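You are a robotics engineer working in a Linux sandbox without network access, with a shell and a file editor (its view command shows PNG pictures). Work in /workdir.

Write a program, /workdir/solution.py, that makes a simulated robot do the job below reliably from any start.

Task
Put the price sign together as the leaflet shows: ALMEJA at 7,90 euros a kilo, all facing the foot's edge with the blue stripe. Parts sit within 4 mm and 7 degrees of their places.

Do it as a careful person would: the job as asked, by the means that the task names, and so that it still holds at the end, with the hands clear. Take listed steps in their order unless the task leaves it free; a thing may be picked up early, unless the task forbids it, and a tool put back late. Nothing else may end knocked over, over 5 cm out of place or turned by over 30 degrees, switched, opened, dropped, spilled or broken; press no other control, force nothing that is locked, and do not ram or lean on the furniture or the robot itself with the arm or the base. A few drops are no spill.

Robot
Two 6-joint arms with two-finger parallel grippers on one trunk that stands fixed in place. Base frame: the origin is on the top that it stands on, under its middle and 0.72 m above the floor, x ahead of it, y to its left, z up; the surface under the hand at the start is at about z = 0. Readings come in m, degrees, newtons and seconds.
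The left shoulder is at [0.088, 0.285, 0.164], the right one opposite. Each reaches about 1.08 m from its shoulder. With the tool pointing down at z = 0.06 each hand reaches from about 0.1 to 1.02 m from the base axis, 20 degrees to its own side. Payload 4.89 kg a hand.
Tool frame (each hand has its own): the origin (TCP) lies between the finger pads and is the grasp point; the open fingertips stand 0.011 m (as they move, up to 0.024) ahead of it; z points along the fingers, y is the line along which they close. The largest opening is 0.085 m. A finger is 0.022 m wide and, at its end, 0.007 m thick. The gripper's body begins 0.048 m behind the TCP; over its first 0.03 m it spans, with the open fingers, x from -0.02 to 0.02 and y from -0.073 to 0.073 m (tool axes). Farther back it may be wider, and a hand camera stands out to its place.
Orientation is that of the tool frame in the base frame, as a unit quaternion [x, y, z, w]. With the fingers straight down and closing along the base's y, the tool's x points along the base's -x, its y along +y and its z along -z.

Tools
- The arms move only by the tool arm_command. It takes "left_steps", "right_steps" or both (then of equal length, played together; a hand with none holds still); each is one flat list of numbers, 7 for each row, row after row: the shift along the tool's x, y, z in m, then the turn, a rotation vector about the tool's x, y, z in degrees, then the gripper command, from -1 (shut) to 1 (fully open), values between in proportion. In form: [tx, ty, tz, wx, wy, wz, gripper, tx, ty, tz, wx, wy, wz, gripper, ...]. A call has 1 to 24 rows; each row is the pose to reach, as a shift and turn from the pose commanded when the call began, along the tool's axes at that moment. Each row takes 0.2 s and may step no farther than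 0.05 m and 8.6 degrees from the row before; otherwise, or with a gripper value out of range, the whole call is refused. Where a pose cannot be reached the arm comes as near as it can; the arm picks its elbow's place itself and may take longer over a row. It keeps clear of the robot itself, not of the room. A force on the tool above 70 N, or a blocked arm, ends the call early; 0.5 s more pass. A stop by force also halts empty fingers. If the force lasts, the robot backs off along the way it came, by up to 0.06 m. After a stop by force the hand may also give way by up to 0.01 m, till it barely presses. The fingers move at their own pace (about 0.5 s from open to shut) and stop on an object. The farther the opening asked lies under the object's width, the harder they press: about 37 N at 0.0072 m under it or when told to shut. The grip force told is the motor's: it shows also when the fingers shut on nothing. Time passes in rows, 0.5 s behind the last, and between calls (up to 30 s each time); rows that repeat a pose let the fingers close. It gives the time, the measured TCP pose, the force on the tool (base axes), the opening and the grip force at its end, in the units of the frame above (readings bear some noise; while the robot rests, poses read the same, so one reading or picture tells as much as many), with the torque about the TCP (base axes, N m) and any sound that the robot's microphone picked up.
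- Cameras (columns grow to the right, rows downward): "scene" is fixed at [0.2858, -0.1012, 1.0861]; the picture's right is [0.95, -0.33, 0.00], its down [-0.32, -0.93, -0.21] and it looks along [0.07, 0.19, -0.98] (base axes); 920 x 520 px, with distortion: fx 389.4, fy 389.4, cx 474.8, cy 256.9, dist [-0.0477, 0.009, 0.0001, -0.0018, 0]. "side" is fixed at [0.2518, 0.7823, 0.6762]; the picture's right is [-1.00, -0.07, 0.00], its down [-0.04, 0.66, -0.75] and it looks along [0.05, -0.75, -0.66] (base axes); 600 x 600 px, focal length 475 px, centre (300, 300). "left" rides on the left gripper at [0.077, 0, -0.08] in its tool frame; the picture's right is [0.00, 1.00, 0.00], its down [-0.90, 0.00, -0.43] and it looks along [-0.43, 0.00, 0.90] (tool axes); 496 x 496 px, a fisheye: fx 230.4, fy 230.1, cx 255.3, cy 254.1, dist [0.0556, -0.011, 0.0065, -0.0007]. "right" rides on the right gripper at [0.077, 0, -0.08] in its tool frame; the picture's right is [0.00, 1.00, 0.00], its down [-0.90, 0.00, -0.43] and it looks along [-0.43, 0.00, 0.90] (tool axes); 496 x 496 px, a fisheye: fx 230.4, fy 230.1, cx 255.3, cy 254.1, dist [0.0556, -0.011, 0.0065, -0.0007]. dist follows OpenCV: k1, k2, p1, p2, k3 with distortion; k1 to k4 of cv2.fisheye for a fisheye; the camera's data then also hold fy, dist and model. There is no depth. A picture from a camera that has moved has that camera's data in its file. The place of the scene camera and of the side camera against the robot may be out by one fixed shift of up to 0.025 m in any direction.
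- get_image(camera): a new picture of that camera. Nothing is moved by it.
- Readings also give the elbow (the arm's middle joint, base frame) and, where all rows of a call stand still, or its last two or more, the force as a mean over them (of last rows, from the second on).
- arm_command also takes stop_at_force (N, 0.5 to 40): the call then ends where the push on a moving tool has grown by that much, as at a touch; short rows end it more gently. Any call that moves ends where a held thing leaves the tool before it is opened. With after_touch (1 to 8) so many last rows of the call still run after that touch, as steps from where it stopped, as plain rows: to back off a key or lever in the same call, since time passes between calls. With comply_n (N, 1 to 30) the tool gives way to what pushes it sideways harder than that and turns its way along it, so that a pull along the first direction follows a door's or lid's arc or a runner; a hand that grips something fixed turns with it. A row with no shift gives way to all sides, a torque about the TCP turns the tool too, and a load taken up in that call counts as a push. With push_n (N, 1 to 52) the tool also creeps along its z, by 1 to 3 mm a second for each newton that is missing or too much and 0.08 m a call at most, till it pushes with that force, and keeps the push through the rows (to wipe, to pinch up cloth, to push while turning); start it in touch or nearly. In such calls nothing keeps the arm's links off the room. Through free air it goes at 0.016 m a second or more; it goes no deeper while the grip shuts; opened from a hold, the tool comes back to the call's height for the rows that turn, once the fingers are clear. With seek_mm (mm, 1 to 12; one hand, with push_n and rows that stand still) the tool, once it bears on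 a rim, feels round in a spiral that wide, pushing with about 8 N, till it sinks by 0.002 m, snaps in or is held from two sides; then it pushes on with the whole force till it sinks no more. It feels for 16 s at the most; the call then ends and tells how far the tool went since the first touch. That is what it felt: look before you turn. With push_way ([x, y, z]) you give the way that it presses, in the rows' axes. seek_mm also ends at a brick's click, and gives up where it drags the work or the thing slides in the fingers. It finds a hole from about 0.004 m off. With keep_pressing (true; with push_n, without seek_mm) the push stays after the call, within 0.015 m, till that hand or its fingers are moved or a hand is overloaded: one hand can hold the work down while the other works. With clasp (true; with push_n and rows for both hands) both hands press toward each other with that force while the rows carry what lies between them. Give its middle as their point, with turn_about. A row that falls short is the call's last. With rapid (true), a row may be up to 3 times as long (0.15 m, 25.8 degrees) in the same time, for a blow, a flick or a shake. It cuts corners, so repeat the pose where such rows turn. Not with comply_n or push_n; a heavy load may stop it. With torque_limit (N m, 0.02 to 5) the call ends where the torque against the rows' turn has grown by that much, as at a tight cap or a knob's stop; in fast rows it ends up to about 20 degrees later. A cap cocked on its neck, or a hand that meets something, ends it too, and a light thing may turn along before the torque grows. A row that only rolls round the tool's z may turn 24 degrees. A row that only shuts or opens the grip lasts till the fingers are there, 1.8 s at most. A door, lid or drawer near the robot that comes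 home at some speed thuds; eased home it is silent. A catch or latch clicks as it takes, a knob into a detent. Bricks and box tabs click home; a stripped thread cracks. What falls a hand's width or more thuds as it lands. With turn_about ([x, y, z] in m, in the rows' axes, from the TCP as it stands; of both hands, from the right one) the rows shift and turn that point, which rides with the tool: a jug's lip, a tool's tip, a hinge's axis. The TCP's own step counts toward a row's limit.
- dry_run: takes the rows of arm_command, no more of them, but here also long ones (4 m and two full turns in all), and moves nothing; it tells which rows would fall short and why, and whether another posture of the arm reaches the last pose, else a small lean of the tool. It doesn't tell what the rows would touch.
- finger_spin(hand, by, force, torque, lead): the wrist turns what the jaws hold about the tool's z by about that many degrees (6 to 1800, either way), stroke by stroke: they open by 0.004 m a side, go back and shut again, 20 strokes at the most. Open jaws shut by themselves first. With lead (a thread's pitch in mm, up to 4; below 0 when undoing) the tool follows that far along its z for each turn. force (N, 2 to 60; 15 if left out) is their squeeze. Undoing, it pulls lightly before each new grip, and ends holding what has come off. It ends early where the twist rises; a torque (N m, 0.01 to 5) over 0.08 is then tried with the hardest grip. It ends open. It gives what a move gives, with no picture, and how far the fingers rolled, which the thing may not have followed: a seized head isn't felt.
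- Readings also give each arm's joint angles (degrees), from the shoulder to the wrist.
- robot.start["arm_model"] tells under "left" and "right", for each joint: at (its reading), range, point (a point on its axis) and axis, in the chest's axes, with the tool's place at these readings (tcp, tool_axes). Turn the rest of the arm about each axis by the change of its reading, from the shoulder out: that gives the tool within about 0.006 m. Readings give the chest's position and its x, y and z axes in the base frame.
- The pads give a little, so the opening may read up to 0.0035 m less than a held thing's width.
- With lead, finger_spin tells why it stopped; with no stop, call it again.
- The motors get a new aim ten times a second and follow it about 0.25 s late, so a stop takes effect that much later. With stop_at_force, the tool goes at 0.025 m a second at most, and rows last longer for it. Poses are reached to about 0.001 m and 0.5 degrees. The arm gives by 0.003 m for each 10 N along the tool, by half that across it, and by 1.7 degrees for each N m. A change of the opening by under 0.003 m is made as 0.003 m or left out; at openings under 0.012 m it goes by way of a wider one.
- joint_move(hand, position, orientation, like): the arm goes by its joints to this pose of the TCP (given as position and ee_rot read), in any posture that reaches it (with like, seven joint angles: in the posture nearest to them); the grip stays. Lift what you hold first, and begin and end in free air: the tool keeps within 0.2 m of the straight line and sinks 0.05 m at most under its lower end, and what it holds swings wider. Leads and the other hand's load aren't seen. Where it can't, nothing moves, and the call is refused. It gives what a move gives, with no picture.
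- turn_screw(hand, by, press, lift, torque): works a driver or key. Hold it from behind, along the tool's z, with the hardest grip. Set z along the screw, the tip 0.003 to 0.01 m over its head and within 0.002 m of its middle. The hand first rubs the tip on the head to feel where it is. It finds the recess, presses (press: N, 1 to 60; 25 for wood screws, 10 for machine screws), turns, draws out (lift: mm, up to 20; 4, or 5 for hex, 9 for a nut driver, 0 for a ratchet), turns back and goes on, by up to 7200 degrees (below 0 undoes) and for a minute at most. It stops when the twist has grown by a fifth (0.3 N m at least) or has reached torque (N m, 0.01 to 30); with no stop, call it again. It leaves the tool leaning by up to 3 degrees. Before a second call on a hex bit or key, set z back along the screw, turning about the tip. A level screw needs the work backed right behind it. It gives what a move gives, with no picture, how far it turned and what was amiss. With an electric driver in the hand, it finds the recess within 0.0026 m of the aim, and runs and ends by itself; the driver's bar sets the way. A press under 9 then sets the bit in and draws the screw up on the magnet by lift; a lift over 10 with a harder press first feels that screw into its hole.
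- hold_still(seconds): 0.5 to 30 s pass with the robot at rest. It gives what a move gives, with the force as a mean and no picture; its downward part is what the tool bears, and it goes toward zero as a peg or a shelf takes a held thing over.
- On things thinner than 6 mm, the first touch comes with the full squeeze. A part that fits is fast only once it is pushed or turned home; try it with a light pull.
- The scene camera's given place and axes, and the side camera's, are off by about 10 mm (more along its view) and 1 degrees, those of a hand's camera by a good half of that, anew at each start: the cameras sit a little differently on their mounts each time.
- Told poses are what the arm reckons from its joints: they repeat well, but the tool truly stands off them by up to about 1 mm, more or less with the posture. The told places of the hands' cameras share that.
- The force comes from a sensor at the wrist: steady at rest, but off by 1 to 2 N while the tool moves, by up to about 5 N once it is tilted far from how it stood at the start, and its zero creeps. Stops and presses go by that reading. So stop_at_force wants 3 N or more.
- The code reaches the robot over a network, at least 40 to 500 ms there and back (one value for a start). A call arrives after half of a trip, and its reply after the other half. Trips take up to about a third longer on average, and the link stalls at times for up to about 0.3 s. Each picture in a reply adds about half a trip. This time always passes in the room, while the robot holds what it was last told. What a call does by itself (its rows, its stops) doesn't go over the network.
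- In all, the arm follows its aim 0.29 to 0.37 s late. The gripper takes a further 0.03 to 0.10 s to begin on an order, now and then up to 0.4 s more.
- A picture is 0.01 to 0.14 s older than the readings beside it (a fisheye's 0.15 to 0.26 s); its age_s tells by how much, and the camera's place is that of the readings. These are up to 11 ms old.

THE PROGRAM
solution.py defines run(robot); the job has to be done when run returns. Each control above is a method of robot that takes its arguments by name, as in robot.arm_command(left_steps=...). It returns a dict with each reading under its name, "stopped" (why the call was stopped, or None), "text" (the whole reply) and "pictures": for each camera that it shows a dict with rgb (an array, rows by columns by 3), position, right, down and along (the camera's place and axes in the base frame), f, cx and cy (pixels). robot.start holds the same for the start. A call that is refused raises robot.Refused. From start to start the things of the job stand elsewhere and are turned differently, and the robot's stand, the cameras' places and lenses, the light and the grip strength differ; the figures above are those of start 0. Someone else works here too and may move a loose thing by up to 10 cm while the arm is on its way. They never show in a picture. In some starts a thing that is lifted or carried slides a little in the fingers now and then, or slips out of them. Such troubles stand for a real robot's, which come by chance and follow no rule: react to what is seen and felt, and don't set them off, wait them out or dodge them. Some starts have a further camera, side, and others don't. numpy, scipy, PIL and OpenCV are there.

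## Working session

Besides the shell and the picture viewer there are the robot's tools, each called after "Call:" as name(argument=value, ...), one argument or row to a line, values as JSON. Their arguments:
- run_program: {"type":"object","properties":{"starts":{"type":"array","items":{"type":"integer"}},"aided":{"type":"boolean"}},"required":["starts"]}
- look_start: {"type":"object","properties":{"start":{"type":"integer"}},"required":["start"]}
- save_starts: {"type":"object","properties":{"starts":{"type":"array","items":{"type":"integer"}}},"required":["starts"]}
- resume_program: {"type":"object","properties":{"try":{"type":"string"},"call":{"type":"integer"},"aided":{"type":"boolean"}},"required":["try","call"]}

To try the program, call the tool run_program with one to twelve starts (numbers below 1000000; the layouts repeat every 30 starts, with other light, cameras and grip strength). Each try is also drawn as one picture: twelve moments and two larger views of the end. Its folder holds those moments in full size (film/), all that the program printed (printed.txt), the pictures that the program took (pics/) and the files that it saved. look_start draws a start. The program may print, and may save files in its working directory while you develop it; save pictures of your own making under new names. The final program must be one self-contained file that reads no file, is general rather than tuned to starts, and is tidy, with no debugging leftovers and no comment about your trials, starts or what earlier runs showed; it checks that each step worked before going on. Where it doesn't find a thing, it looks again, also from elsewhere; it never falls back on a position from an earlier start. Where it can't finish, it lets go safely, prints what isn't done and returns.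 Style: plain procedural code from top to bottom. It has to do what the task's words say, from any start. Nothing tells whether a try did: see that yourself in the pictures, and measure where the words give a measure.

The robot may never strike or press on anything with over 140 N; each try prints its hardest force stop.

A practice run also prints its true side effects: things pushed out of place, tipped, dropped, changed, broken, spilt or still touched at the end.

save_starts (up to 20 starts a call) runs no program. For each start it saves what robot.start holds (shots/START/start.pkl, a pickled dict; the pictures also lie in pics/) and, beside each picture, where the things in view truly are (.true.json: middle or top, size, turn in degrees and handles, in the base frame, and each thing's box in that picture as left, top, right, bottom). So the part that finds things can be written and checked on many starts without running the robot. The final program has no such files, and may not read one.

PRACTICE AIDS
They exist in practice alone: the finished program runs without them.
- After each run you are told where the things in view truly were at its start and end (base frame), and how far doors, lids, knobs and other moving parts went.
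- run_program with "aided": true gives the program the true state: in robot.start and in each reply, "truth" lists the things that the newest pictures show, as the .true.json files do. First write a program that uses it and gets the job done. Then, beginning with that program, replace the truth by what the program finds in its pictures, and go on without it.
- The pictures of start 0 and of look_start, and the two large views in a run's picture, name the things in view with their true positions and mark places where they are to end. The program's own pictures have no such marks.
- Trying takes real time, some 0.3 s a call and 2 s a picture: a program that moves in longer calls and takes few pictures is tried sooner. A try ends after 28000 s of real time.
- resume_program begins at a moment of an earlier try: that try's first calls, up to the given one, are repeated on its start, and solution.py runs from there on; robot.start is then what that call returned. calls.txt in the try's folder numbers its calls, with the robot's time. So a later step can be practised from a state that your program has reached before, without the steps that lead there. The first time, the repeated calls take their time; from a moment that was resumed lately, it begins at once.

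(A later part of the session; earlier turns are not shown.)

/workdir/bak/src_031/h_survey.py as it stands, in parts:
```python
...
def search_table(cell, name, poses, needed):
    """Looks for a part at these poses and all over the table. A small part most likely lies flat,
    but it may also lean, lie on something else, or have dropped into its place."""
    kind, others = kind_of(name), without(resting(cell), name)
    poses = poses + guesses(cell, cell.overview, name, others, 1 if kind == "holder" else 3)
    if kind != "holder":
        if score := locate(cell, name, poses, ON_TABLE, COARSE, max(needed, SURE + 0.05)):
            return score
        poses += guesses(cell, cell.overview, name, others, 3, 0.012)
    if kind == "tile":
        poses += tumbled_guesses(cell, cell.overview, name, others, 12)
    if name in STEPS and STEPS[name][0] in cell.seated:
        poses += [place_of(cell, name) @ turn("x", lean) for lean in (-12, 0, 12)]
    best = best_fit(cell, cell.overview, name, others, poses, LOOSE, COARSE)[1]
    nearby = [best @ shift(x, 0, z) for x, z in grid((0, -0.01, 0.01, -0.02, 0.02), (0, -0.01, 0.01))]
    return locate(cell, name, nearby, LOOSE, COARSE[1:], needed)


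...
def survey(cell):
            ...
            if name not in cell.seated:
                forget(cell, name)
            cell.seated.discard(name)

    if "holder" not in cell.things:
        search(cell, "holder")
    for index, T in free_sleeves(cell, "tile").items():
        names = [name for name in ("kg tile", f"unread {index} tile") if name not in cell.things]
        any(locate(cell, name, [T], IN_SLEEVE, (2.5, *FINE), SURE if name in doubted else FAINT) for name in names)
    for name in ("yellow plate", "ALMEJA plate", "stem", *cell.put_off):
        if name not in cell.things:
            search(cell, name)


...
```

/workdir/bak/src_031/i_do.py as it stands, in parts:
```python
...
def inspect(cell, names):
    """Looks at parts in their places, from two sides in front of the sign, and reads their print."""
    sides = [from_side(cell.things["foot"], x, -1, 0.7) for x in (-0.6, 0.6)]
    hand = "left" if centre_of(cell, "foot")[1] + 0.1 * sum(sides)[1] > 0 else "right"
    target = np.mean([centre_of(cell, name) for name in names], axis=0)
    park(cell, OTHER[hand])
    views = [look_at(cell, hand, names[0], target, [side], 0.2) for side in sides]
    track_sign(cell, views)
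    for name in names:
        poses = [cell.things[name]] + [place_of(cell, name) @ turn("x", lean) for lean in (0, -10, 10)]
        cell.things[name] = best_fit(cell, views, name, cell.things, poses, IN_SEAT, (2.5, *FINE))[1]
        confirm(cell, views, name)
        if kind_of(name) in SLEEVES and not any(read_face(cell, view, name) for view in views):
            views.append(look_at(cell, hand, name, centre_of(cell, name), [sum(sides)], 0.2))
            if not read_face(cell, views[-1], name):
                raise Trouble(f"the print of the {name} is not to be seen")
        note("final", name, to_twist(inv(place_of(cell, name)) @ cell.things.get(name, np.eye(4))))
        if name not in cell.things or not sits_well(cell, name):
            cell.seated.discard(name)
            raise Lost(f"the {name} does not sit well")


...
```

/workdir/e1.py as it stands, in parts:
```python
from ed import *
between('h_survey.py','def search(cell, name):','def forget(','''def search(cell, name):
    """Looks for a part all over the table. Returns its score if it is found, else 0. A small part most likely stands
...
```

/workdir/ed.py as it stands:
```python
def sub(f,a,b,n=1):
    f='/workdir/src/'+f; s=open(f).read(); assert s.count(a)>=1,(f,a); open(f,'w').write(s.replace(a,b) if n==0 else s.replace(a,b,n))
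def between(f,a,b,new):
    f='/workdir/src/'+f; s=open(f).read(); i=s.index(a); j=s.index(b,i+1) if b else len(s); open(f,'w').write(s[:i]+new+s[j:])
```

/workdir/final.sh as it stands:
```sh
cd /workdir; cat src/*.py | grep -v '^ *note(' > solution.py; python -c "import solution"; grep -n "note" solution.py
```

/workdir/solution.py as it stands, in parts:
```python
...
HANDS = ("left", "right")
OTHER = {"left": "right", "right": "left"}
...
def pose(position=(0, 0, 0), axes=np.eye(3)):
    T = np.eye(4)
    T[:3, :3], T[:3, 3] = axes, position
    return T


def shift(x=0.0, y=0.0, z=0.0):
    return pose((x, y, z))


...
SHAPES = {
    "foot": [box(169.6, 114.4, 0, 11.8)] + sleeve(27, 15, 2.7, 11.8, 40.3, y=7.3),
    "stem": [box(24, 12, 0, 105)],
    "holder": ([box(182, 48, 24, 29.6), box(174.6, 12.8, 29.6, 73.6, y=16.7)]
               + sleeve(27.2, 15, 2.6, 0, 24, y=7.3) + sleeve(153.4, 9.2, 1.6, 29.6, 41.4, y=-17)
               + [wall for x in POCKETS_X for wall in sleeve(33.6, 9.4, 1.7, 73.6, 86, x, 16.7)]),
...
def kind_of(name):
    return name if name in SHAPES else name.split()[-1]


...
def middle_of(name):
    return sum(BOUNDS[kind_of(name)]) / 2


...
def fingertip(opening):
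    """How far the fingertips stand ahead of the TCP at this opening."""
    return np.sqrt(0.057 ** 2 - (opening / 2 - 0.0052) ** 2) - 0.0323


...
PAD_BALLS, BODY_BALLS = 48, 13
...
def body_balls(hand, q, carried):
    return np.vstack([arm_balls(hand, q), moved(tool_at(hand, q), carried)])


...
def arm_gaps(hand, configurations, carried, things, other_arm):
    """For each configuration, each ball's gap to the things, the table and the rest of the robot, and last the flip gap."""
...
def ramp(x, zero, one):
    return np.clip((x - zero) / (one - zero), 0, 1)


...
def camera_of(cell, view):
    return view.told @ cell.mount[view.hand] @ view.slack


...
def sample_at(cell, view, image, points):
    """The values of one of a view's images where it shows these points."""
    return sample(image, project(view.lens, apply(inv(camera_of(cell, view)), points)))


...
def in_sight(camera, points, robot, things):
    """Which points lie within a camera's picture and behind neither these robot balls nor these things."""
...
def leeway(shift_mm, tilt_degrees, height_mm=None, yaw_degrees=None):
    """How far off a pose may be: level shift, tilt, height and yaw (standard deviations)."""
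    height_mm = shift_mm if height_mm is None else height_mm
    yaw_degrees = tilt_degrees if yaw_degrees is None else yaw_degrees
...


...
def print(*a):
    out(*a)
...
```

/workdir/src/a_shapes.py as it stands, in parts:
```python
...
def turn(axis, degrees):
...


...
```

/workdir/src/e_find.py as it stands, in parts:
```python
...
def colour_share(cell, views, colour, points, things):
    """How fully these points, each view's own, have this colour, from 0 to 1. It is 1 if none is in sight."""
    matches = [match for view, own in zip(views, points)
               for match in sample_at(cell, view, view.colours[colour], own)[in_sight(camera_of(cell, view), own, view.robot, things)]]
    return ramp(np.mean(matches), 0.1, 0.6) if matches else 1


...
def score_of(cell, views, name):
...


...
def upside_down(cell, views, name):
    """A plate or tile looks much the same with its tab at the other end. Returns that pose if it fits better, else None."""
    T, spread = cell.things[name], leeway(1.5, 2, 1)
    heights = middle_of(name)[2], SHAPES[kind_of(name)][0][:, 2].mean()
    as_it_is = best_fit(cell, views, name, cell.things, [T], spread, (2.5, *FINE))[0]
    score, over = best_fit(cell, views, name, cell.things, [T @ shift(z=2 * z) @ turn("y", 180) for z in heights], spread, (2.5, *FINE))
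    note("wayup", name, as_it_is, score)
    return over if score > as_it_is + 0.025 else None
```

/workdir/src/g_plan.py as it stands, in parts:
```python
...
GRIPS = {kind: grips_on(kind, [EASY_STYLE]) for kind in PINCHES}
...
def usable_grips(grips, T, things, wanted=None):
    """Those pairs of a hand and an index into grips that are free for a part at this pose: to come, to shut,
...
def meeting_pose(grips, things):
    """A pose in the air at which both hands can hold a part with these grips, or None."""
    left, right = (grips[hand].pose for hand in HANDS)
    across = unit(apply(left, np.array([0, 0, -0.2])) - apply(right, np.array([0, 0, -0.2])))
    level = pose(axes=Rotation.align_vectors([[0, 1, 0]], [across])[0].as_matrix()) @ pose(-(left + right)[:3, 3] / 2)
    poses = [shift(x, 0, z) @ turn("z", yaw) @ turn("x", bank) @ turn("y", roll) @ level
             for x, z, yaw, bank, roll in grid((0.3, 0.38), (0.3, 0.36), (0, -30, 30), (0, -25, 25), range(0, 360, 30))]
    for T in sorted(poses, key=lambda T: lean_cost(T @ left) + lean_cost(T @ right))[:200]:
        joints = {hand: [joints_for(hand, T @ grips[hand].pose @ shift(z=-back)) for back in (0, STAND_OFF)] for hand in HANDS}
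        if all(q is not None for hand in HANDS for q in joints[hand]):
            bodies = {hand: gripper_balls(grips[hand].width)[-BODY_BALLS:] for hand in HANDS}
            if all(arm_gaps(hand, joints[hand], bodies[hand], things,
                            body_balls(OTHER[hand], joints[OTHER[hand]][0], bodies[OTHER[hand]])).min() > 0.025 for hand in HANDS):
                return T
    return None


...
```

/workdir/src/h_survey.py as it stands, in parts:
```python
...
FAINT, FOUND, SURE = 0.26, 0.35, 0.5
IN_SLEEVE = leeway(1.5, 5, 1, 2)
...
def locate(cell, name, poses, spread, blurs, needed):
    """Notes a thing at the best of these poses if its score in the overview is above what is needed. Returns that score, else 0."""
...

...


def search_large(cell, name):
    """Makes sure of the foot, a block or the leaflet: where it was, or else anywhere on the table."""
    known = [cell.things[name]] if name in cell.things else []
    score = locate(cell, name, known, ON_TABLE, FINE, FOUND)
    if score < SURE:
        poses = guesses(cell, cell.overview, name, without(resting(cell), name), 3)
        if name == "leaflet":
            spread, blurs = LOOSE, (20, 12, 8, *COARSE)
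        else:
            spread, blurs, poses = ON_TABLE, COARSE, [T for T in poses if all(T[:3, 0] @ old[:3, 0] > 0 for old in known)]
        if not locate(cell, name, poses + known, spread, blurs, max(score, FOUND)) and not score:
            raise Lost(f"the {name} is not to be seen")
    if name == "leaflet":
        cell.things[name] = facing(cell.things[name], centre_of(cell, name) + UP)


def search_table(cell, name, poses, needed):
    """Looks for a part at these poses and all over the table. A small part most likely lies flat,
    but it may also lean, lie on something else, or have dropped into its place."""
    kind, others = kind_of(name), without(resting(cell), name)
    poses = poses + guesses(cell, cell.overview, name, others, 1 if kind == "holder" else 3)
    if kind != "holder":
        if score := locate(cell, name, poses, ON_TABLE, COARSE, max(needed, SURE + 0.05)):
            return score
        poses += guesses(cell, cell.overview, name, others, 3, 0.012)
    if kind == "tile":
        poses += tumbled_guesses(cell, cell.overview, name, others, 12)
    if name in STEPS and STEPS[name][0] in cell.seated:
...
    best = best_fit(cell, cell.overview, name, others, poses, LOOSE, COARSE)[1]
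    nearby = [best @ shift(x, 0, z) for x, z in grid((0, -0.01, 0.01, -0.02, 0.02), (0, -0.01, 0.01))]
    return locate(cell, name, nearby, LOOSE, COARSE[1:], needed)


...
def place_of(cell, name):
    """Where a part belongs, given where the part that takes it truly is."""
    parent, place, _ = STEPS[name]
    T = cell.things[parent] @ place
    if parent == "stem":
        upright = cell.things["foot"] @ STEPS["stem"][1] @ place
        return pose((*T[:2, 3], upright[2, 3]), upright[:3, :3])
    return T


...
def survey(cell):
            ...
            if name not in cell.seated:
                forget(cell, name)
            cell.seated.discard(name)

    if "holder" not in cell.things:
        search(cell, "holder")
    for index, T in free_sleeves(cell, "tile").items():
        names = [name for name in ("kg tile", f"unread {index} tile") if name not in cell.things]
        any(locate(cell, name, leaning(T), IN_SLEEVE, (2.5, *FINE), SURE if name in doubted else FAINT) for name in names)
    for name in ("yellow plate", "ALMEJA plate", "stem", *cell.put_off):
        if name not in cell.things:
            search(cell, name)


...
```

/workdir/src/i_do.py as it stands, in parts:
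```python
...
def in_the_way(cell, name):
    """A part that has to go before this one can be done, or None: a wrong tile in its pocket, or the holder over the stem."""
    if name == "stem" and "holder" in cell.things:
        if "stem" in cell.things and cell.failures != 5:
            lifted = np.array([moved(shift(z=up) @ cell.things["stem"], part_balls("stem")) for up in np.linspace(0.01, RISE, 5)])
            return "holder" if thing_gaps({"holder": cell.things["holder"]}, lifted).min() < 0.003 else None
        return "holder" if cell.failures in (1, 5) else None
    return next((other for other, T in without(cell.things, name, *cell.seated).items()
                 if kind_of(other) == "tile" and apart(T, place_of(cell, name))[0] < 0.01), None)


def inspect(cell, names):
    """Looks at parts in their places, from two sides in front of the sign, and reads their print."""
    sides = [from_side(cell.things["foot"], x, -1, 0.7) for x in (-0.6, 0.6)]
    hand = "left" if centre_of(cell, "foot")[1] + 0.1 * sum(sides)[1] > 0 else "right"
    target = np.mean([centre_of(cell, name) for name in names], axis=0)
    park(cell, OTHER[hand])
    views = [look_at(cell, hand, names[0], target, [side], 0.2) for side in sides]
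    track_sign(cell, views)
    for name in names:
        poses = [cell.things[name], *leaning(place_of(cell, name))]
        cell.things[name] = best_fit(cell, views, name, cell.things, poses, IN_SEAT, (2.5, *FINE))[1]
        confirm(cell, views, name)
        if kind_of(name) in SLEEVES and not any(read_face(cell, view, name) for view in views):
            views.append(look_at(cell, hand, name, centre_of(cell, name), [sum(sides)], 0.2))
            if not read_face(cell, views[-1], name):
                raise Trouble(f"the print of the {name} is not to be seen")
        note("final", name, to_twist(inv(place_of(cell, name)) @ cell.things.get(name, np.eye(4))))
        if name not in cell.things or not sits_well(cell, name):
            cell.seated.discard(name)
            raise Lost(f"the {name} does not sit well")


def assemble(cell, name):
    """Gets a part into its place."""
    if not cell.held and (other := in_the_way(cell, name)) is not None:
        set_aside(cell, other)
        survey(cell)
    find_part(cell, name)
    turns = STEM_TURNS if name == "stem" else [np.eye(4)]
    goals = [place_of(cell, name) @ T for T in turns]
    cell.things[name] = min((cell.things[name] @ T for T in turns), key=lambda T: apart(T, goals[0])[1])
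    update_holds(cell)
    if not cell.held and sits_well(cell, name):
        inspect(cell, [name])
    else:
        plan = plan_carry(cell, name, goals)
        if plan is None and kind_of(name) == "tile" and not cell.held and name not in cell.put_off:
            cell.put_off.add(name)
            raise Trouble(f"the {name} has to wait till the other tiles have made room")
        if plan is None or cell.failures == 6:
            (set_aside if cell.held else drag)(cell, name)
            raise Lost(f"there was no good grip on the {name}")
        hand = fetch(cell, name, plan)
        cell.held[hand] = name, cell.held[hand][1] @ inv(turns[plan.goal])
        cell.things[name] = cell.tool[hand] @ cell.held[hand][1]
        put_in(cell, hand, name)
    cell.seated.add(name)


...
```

View /workdir/tmp/s.png

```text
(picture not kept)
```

```bash
cd /workdir && export OMP_NUM_THREADS=1 && python - <<'EOF'
from ed import *
sub('h_survey.py','''def search_large(''','''def leaning(T):
    """A pose in a socket, and the same leaning to either side as far as the play lets it."""
    return [T @ turn("x", lean) for lean in (0, -11, 11)]


def search_large(''')
sub('h_survey.py','''poses += [place_of(cell, name) @ turn("x", lean) for lean in (-12, 0, 12)]''','''poses += leaning(place_of(cell, name))''')
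sub('h_survey.py','''any(locate(cell, name, [T], IN_SLEEVE''','''any(locate(cell, name, leaning(T), IN_SLEEVE''')
sub('i_do.py','''[cell.things[name]] + [place_of(cell, name) @ turn("x", lean) for lean in (0, -10, 10)]''','''[cell.things[name], *leaning(place_of(cell, name))]''')
EOF
cat s57.py
```

```text
from dev import *
import dev
SC=[]
def nt(tag,*a):
    if tag=='locate' and a[2] and 'block' not in a[0] and 'unread' not in a[0] and a[1]>0.2: SC.append(f'{a[0][:4]}{a[1]:.2f}')
dev.note=nt; dev.look_over_table=lambda cell:None
runs={}
for d in sorted(glob.glob('runs/01[4-9]_*')+glob.glob('runs/02[0-4]_*')):
    if os.path.exists(d+'/log.pkl'): runs[int(d.split('start')[1])%30]=d[5:]
for k in [int(a) for a in sys.argv[2:]] or sorted(runs)[int(sys.argv[1])::2]:
    L=load_log(runs[k]); cell,views=log_views(L,range(8)); cell.overview=views; t0=time.time()
    n=view_calls(L)[7]; tr=truth_at(L,n,n)
    try: survey(cell)
    except Trouble as e: print(runs[k],e); continue
    errs={nm:round(1000*norm(centre_of(cell,nm)-tr[TN[nm]]['centre'])) if nm in cell.things else None for nm in ('foot','stem','holder','ALMEJA plate','yellow plate','kg tile') if TN[nm] in tr}
    print(k,runs[k],list(errs.values()),len(cell.things),'%.0fs'%(time.time()-t0),' '.join(SC),flush=True); SC.clear()
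```

```bash
cd /workdir && export OMP_NUM_THREADS=1 && sed -i "s/' '.join(SC),flush/'lean',[int(np.degrees(np.arccos(min(1,T[2,2])))) for n,T in cell.things.items() if kind_of(n)=='tile'],flush/" s57.py && (timeout 570 python s57.py 0 > tmp/p0.txt 2>&1 &); timeout 570 python s57.py 1 > tmp/p1.txt 2>&1; sleep 4; sort -n tmp/p0.txt tmp/p1.txt | cut -d' ' -f1,3-
```

```text
0 [0, 1, 2, 1, 1, 1] 14 20s lean [0, 0, 2, 1, 0, 1]
1 [1, 4, 2, 2, 3, 2] 14 24s lean [1, 2, 1, 1, 0, 1]
2 [2, 1, 1, 1, 1, 3] 14 18s lean [1, 0, 1, 0, 2, 2]
3 [1, 2, 3, 2, 2, 2] 14 17s lean [0, 0, 0, 0, 0, 0]
4 [2, 1, 0, 0, 1, 1] 14 19s lean [1, 1, 2, 2, 2, 0]
5 [1, 0, 2, 2, 1, 1] 14 24s lean [2, 0, 3, 1, 1, 1]
6 [2, 1, 1, 1, 1, 2] 14 19s lean [0, 2, 0, 0, 1, 0]
7 [2, 1, 2, 2, 2, 2] 14 31s lean [1, 0, 0, 2, 0, 1]
8 [1, 2, 2, 1, 2, 1] 14 18s lean [1, 1, 0, 1, 0, 0]
9 [1, 2, 2, 3, 3, 1] 14 18s lean [1, 1, 0, 0, 1, 0]
10 [1, 1, 0, 1, 3, 2] 14 19s lean [1, 0, 1, 1, 0, 2]
11 [1, 1, 1, 4, 2, 1] 14 44s lean [1, 1, 0, 2, 2, 1]
12 [1, 1, 3, 2, 2, 2] 14 19s lean [2, 0, 1, 1, 1, 2]
13 [0, 1, 2, 1, 2, 2] 14 19s lean [0, 1, 0, 0, 1, 0]
14 [1, 1, 1, 2, 1, 2] 14 19s lean [1, 1, 1, 1, 0, 0]
15 [2, 2, 1, 1, 1, 1] 14 19s lean [0, 1, 1, 1, 0, 1]
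16 [2, 1, 1, 3, 1, 1] 14 19s lean [1, 1, 0, 1, 1, 1]
17 [1, 2, 2, 2, 2, 2] 14 19s lean [1, 1, 1, 0, 1, 2]
18 [2, 0, 1, 1, 2, 2] 14 19s lean [0, 1, 1, 0, 2, 0]
19 [2, 1, 2, 2, 2, 1] 14 19s lean [0, 1, 0, 1, 0, 0]
20 [0, 1, 1, 1, 1, 1] 14 18s lean [2, 0, 1, 2, 0, 0]
21 [1, 1, 2, 1, 2, 2] 14 19s lean [0, 1, 0, 0, 0, 1]
22 [2, 2, 2, 2, 3, 1] 14 19s lean [0, 1, 0, 1, 0, 0]
23 [1, 1, 2, 2, 2, 1] 14 19s lean [0, 1, 1, 0, 0, 2]
24 [0, 1, 1, 2, 2, 2] 14 19s lean [0, 0, 0, 0, 0, 0]
25 [2, 2, 4, 2, 2, 1] 14 17s lean [0, 1, 0, 0, 1, 1]
26 [2, 1, 1, 2, 2, 1] 14 18s lean [0, 1, 1, 1, 1, 0]
27 [1, 1, 1, 1, 2, 1] 14 19s lean [2, 1, 1, 0, 0, 1]
28 [1, 1, 1, 4, 1, 1] 14 19s lean [1, 0, 0, 0, 1, 1]
29 [1, 3, 3, 2, 3, 1] 14 19s lean [0, 1, 1, 1, 0, 1]
```

```bash
cd /workdir && cp -r src bak/src_033 && sh final.sh && wc -l solution.py && python - <<'EOF'
import ast,re,collections
s=open('/workdir/solution.py').read(); t=ast.parse(s)
loads=collections.Counter(n.id for n in ast.walk(t) if isinstance(n,ast.Name) and isinstance(n.ctx,ast.Load))
top=[]
for n in t.body:
    if isinstance(n,(ast.FunctionDef,ast.ClassDef)): top.append(n.name)
    elif isinstance(n,ast.Assign): top+=[x.id for tg in n.targets for x in ast.walk(tg) if isinstance(x,ast.Name)]
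    elif isinstance(n,(ast.Import,ast.ImportFrom)): top+=[a.asname or a.name for a in n.names]
print('unused top:',[k for k in top if not loads[k]],'dups:',[k for k,c in collections.Counter(top).items() if c>1])
import builtins
for f in ast.walk(t):
    if isinstance(f,ast.FunctionDef):
        st={x.id for x in ast.walk(f) if isinstance(x,ast.Name) and isinstance(x.ctx,ast.Store)}|{a.arg for x in ast.walk(f) if isinstance(x,ast.arguments) for a in x.args+([x.vararg] if x.vararg else [])+([x.kwarg] if x.kwarg else [])}|{x.name for x in ast.walk(f) if isinstance(x,(ast.FunctionDef,ast.ExceptHandler)) and x is not f and x.name}
        ld={x.id for x in ast.walk(f) if isinstance(x,ast.Name) and isinstance(x.ctx,ast.Load)}
        if st-ld-{'_'}: print(f.name,'unused',st-ld-{'_'})
        if f in t.body and ld-st-set(top)-set(dir(builtins)): print(f.name,'UNDEFINED',ld-st-set(top)-set(dir(builtins)))
print('longest',sorted(map(len,s.split('\n')))[-5:],sum(len(l)>130 for l in s.split('\n')))
print(re.findall(r'.*(?:open\(|pickle|truth|print\().*',s))
EOF
grep -n "^ *#" solution.py | grep -v -- "----" | cut -c1-170
```

```text
81:# A thing's frame: the origin under its middle, x along it, z up, its front toward -y.
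100:# The shapes as they look.
116:# The shapes to keep clear of, with their holes filled.
126:# The steps of the leaflet: the part, what takes it, its pose there, and how deep it goes in (m).
169:# The left arm is the mirror image of the right one. Bodies are sets of balls: rows of x, y, z, radius.
304:# The cell holds what is known: the robot's readings, where the things are, and what each hand holds.
427:    # The shoulder's balls are oversized, since the robot keeps its other hand that far off.
481:    # Grow a tree of ways from either end, till both reach the same configuration.
780:# The likely ways for a thing to rest.
841:    # On a pale block the white plate is only a little brighter, but it is so on all sides.
924:    # Colour tells nothing of the stem and the foot, which mirror what is round them, or of the plate in the holder's shade.
929:    # One straight edge alone may belong to anything.
1016:# Tool poses whose camera has the origin in the upper middle of its picture, clear of the fingers.
1051:# Where a part may be pinched (mm): the axis along which the fingers close, its width there, and places for the fingertips.
1061:# How much wider than the part the fingers open, and by how many degrees they stand askew to it.
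1062:# The others are for a thin part that has fallen aslant, or close to something.
1237:# The scores from which a thing counts as seen where it is expected, as found anywhere, and as found beyond doubt.
1347:    # Standing in its socket, the stem mirrors the table and hardly shows.
1390:    # Once in their deep sockets, the stem and the holder go wherever the foot goes.
1395:            # A part that was in its place stays known, and so gets a closer look before it is given up.
1425:# The strokes of the figures on the black tiles, in mm from the top left of the face.
1528:# The agreement, on the whole and at the least, that close views must show.
1615:            # A flat part has little edge to hold by. The fingertips feel for what it lies on, and shut just over that.
1721:        # Rubbing ends a move too, so it goes on for as long as the part gets deeper, and more firmly once past the rim.
```

```bash
cd /workdir && cat > lint.py <<'EOF'
import ast,re,collections,builtins
s=open('/workdir/solution.py').read(); t=ast.parse(s)
loads=collections.Counter(n.id for n in ast.walk(t) if isinstance(n,ast.Name) and isinstance(n.ctx,ast.Load))
top=[]
for n in t.body:
    if isinstance(n,(ast.FunctionDef,ast.ClassDef)): top.append(n.name)
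    elif isinstance(n,ast.Assign): top+=[x.id for tg in n.targets for x in ast.walk(tg) if isinstance(x,ast.Name)]
    elif isinstance(n,(ast.Import,ast.ImportFrom)): top+=[a.asname or a.name for a in n.names]
print('unused top:',[k for k in top if not loads[k]],'dups:',[k for k,c in collections.Counter(top).items() if c>1])
for f in ast.walk(t):
    if isinstance(f,ast.FunctionDef):
        st={x.id for x in ast.walk(f) if isinstance(x,ast.Name) and isinstance(x.ctx,ast.Store)}|{a.arg for x in ast.walk(f) if isinstance(x,ast.arguments) for a in x.args+([x.vararg] if x.vararg else [])+([x.kwarg] if x.kwarg else [])}|{x.name for x in ast.walk(f) if isinstance(x,(ast.FunctionDef,ast.ExceptHandler)) and x is not f and x.name}
        ld={x.id for x in ast.walk(f) if isinstance(x,ast.Name) and isinstance(x.ctx,ast.Load)}
        if st-ld-{'_'}: print(f.name,'unused',st-ld-{'_'})
        if f in t.body and ld-st-set(top)-set(dir(builtins)): print(f.name,'UNDEFINED',ld-st-set(top)-set(dir(builtins)))
print('lines',s.count('\n'),'longest',sorted(map(len,s.split('\n')))[-5:],sum(len(l)>130 for l in s.split('\n')))
print(*re.findall(r'.*(?:open\(|pickle|truth|\bprint\().*',s),sep='\n')
EOF
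python lint.py; awk 'length>130 {print FILENAME": "$0}' src/*.py
```

```text
unused top: ['run'] dups: ['VIEWPOINTS']
lines 1876 longest [136, 136, 137, 140, 140] 14
        print("The sign has come apart.")
            print(f"Trying again: {trouble}.")
        print(f"The {hand} hand is not parked: {trouble}.")
    print("The sign is put together." if done else f"Not done: {', '.join(missing) or 'the last check of the sign'}.")
src/e_find.py:                for match in sample_at(cell, view, view.colours[colour], own)[in_sight(camera_of(cell, view), own, view.robot, things)]]
src/e_find.py:     score, over = best_fit(cell, views, name, cell.things, [T @ shift(z=2 * z) @ turn("y", 180) for z in heights], spread, (2.5, *FINE))
src/f_view.py:                        in grid(range(0, 360, 20), (20, 35, 50, 65, 80), (0.16, 0.2, 0.25, 0.31), (0, -45, 45, -90, 90, 180), (0, 22))])
src/g_plan.py:     pads = grid(np.arange(-0.01, 0.011, 0.002), (0.0015 - width / 2, width / 2 - 0.0015), fingertip(width) - np.arange(0.003, 0.036, 0.002))
src/g_plan.py:             room = min(gaps[:-1, :PAD_BALLS].min(), gaps[:, PAD_BALLS:].min() - 0.0005, gaps[-1].min() + 0.002 * (grip.width > 0.02))
src/g_plan.py:                 arm_room = min(arm_gaps(hand, joints, wide[-BODY_BALLS:], things, parked[hand]).min(), ball_gaps(balls, parked[hand]).min())
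src/g_plan.py:                             body_balls(OTHER[hand], joints[OTHER[hand]][0], bodies[OTHER[hand]])).min() > 0.025 for hand in HANDS):
src/g_plan.py:         ends = [(key, cost, goal) for goal, T in enumerate(goals) for key, cost in usable_grips(GRIPS[kind_of(name)], T, things).items()]
src/g_plan.py:     shifts = [length * turn("z", heading + angle)[:3, 0] for length, angle in grid((0.02, 0.04, 0.06, 0.09, 0.12), range(0, 360, 15))]
src/h_survey.py:     """Notes a thing at the best of these poses if its score in the overview is above what is needed. Returns that score, else 0."""
src/h_survey.py:     return {index: T for index, T in poses.items() if all(apart(T, other)[0] > 0.008 for other in without(cell.things, block).values())}
src/h_survey.py:     if "holder" in cell.seated and score_of(cell, cell.overview, "foot") > FOUND and score_of(cell, cell.overview, "holder") < 0.05:
src/h_survey.py:         likeness[figure] = cv2.matchTemplate(picture, cv2.GaussianBlur(drawn, (0, 0), 1.5)[3:-3, 2:-2], cv2.TM_CCOEFF_NORMED).max()
src/i_do.py:     leeways = {**dict.fromkeys(cell.seated & {"stem", "holder"}, IN_SEAT), "foot": leeway(0.5, 0.01, 0.3, 0.3), **dict(more_leeways)}
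```

```bash
cd /workdir && export OMP_NUM_THREADS=1 && cp solution.py tmp/before_wrap.py && python - <<'EOF'
from ed import *
sub('e_find.py','''own)[in_sight(camera_of(cell, view), own, view.robot, things)]]''','''own)[
                   in_sight(camera_of(cell, view), own, view.robot, things)]]''')
between('e_find.py','''    matches = [match for view, own in zip(views, points)''','''    return ramp(np.mean(matches)''','''    matches = []
    for view, own in zip(views, points):
        seen = in_sight(camera_of(cell, view), own, view.robot, things)
        matches += list(sample_at(cell, view, view.colours[colour], own)[seen])
''')
sub('e_find.py','''    heights = middle_of(name)[2], SHAPES[kind_of(name)][0][:, 2].mean()
''','''    turned = [T @ shift(z=2 * z) @ turn("y", 180) for z in (middle_of(name)[2], SHAPES[kind_of(name)][0][:, 2].mean())]
''')
sub('e_find.py','''[T @ shift(z=2 * z) @ turn("y", 180) for z in heights], spread''','''turned, spread''')
sub('f_view.py','''(0.16, 0.2, 0.25, 0.31), (0, -45''','''(0.16, 0.2, 0.25, 0.31),
                               (0, -45''')
sub('g_plan.py','''width / 2 - 0.0015), fingertip(width) - np''','''width / 2 - 0.0015),
                fingertip(width) - np''')
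sub('g_plan.py''','''gaps[:, PAD_BALLS:].min() - 0.0005, gaps[-1]''','''gaps[:, PAD_BALLS:].min() - 0.0005,
                       gaps[-1]''')
sub('g_plan.py','''things, parked[hand]).min(), ball_gaps''','''things, parked[hand]).min(),
                               ball_gaps''')
between('g_plan.py','''            if all(arm_gaps(hand, joints[hand], bodies[hand], things,''','''                return T''','''            arms = {hand: body_balls(hand, joints[hand][0], bodies[hand]) for hand in HANDS}
            if all(arm_gaps(hand, joints[hand], bodies[hand], things, arms[OTHER[hand]]).min() > 0.025 for hand in HANDS):
''')
sub('g_plan.py','''for goal, T in enumerate(goals) for key, cost in usable_grips(GRIPS''','''for goal, T in enumerate(goals)
                for key, cost in usable_grips(GRIPS''')
sub('g_plan.py','''[:3, 0] for length, angle in grid''','''[:3, 0]
              for length, angle in grid''')
sub('h_survey.py','''is above what is needed. Returns that score, else 0."""''','''is above what is needed.
    Returns that score, else 0."""''')
sub('h_survey.py','''for index, T in poses.items() if all(apart''','''for index, T in poses.items()
            if all(apart''')
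sub('h_survey.py','''    if "holder" in cell.seated and score_of(cell, cell.overview, "foot") > FOUND and score_of(cell, cell.overview, "holder") < 0.05:''','''    if ("holder" in cell.seated and score_of(cell, cell.overview, "foot") > FOUND
            and score_of(cell, cell.overview, "holder") < 0.05):''')
sub('h_survey.py','''        likeness[figure] = cv2.matchTemplate(picture, cv2.GaussianBlur(drawn, (0, 0), 1.5)[3:-3, 2:-2], cv2.TM_CCOEFF_NORMED).max()''','''        template = cv2.GaussianBlur(drawn, (0, 0), 1.5)[3:-3, 2:-2]
        likeness[figure] = cv2.matchTemplate(picture, template, cv2.TM_CCOEFF_NORMED).max()''')
sub('i_do.py','''IN_SEAT), "foot": leeway(0.5, 0.01, 0.3, 0.3), **dict''','''IN_SEAT), "foot": leeway(0.5, 0.01, 0.3, 0.3),
               **dict''')
sub('i_do.py','''or the holder over the stem."""''','''or the holder over the stem.
    The holder also has to go when the stem is not to be seen, or keeps failing, since it may hide it."""''')
sub('i_do.py','''        if plan is None or cell.failures == 6:''','''        # A part that has no good grip, or keeps failing, is first got into another pose.
        if plan is None or cell.failures == 6:''')
EOF
sh final.sh; python lint.py; diff tmp/before_wrap.py solution.py | grep -c '^[<>]'; python s68.py run a 027_start91_216 027_start107 021_start4_365; python s42.py 0 1
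```

```text
unused top: ['run'] dups: ['VIEWPOINTS']
lines 1891 longest [129, 129, 130, 130, 130] 0
        print("The sign has come apart.")
            print(f"Trying again: {trouble}.")
        print(f"The {hand} hand is not parked: {trouble}.")
    print("The sign is put together." if done else f"Not done: {', '.join(missing) or 'the last check of the sign'}.")
51
021_start4_365 0 tile 0.53 [-0.  1. -1.] tilt 2/0 17s 
027_start107_219 0 tile 0.40 [ 2.  2. -2.] tilt 82/87 18s 
027_start91_216 7 tile survey has ['unread 1 tile'] [0.24, 0.118, 0.047] 37 [  4. -15.  -4.]
0 014_start9 9 tile ['0.18', '0.48'] err [-1.  1.  0.] 32s drag ('right', 'w0/0 at[ 3.3  6.9 29.2] dir[ 0.5  -0.71 -0.5 ] c0.0', array([ 0.085, -0.03 ,  0.   ])) then ('right', 'w41/53 at[ 0.  -1.2 22. ] dir[ 0.   -0.87 -0.5 ] c0.9') 8s
1 014_start12 7 tile ['0.18', '0.59'] err [-0. -1. -1.] 19s drag ('left', 'w0/0 at[-0.  -3.5 32.5] dir[0. 1. 0.] c0.0', array([0.001, 0.12 , 0.   ])) then ('left', 'w41/53 at[ 0.   1.2 22. ] dir[ 0.    0.71 -0.71] c0.6') 7s
```

```bash
cd /workdir && cp solution.py bak/solution_033.py && rm -rf bak/src_033 && cp -r src bak/src_033 && md5sum solution.py
```

```text
9a3c058004f32ba589c97d61c7ee465f  solution.py
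```

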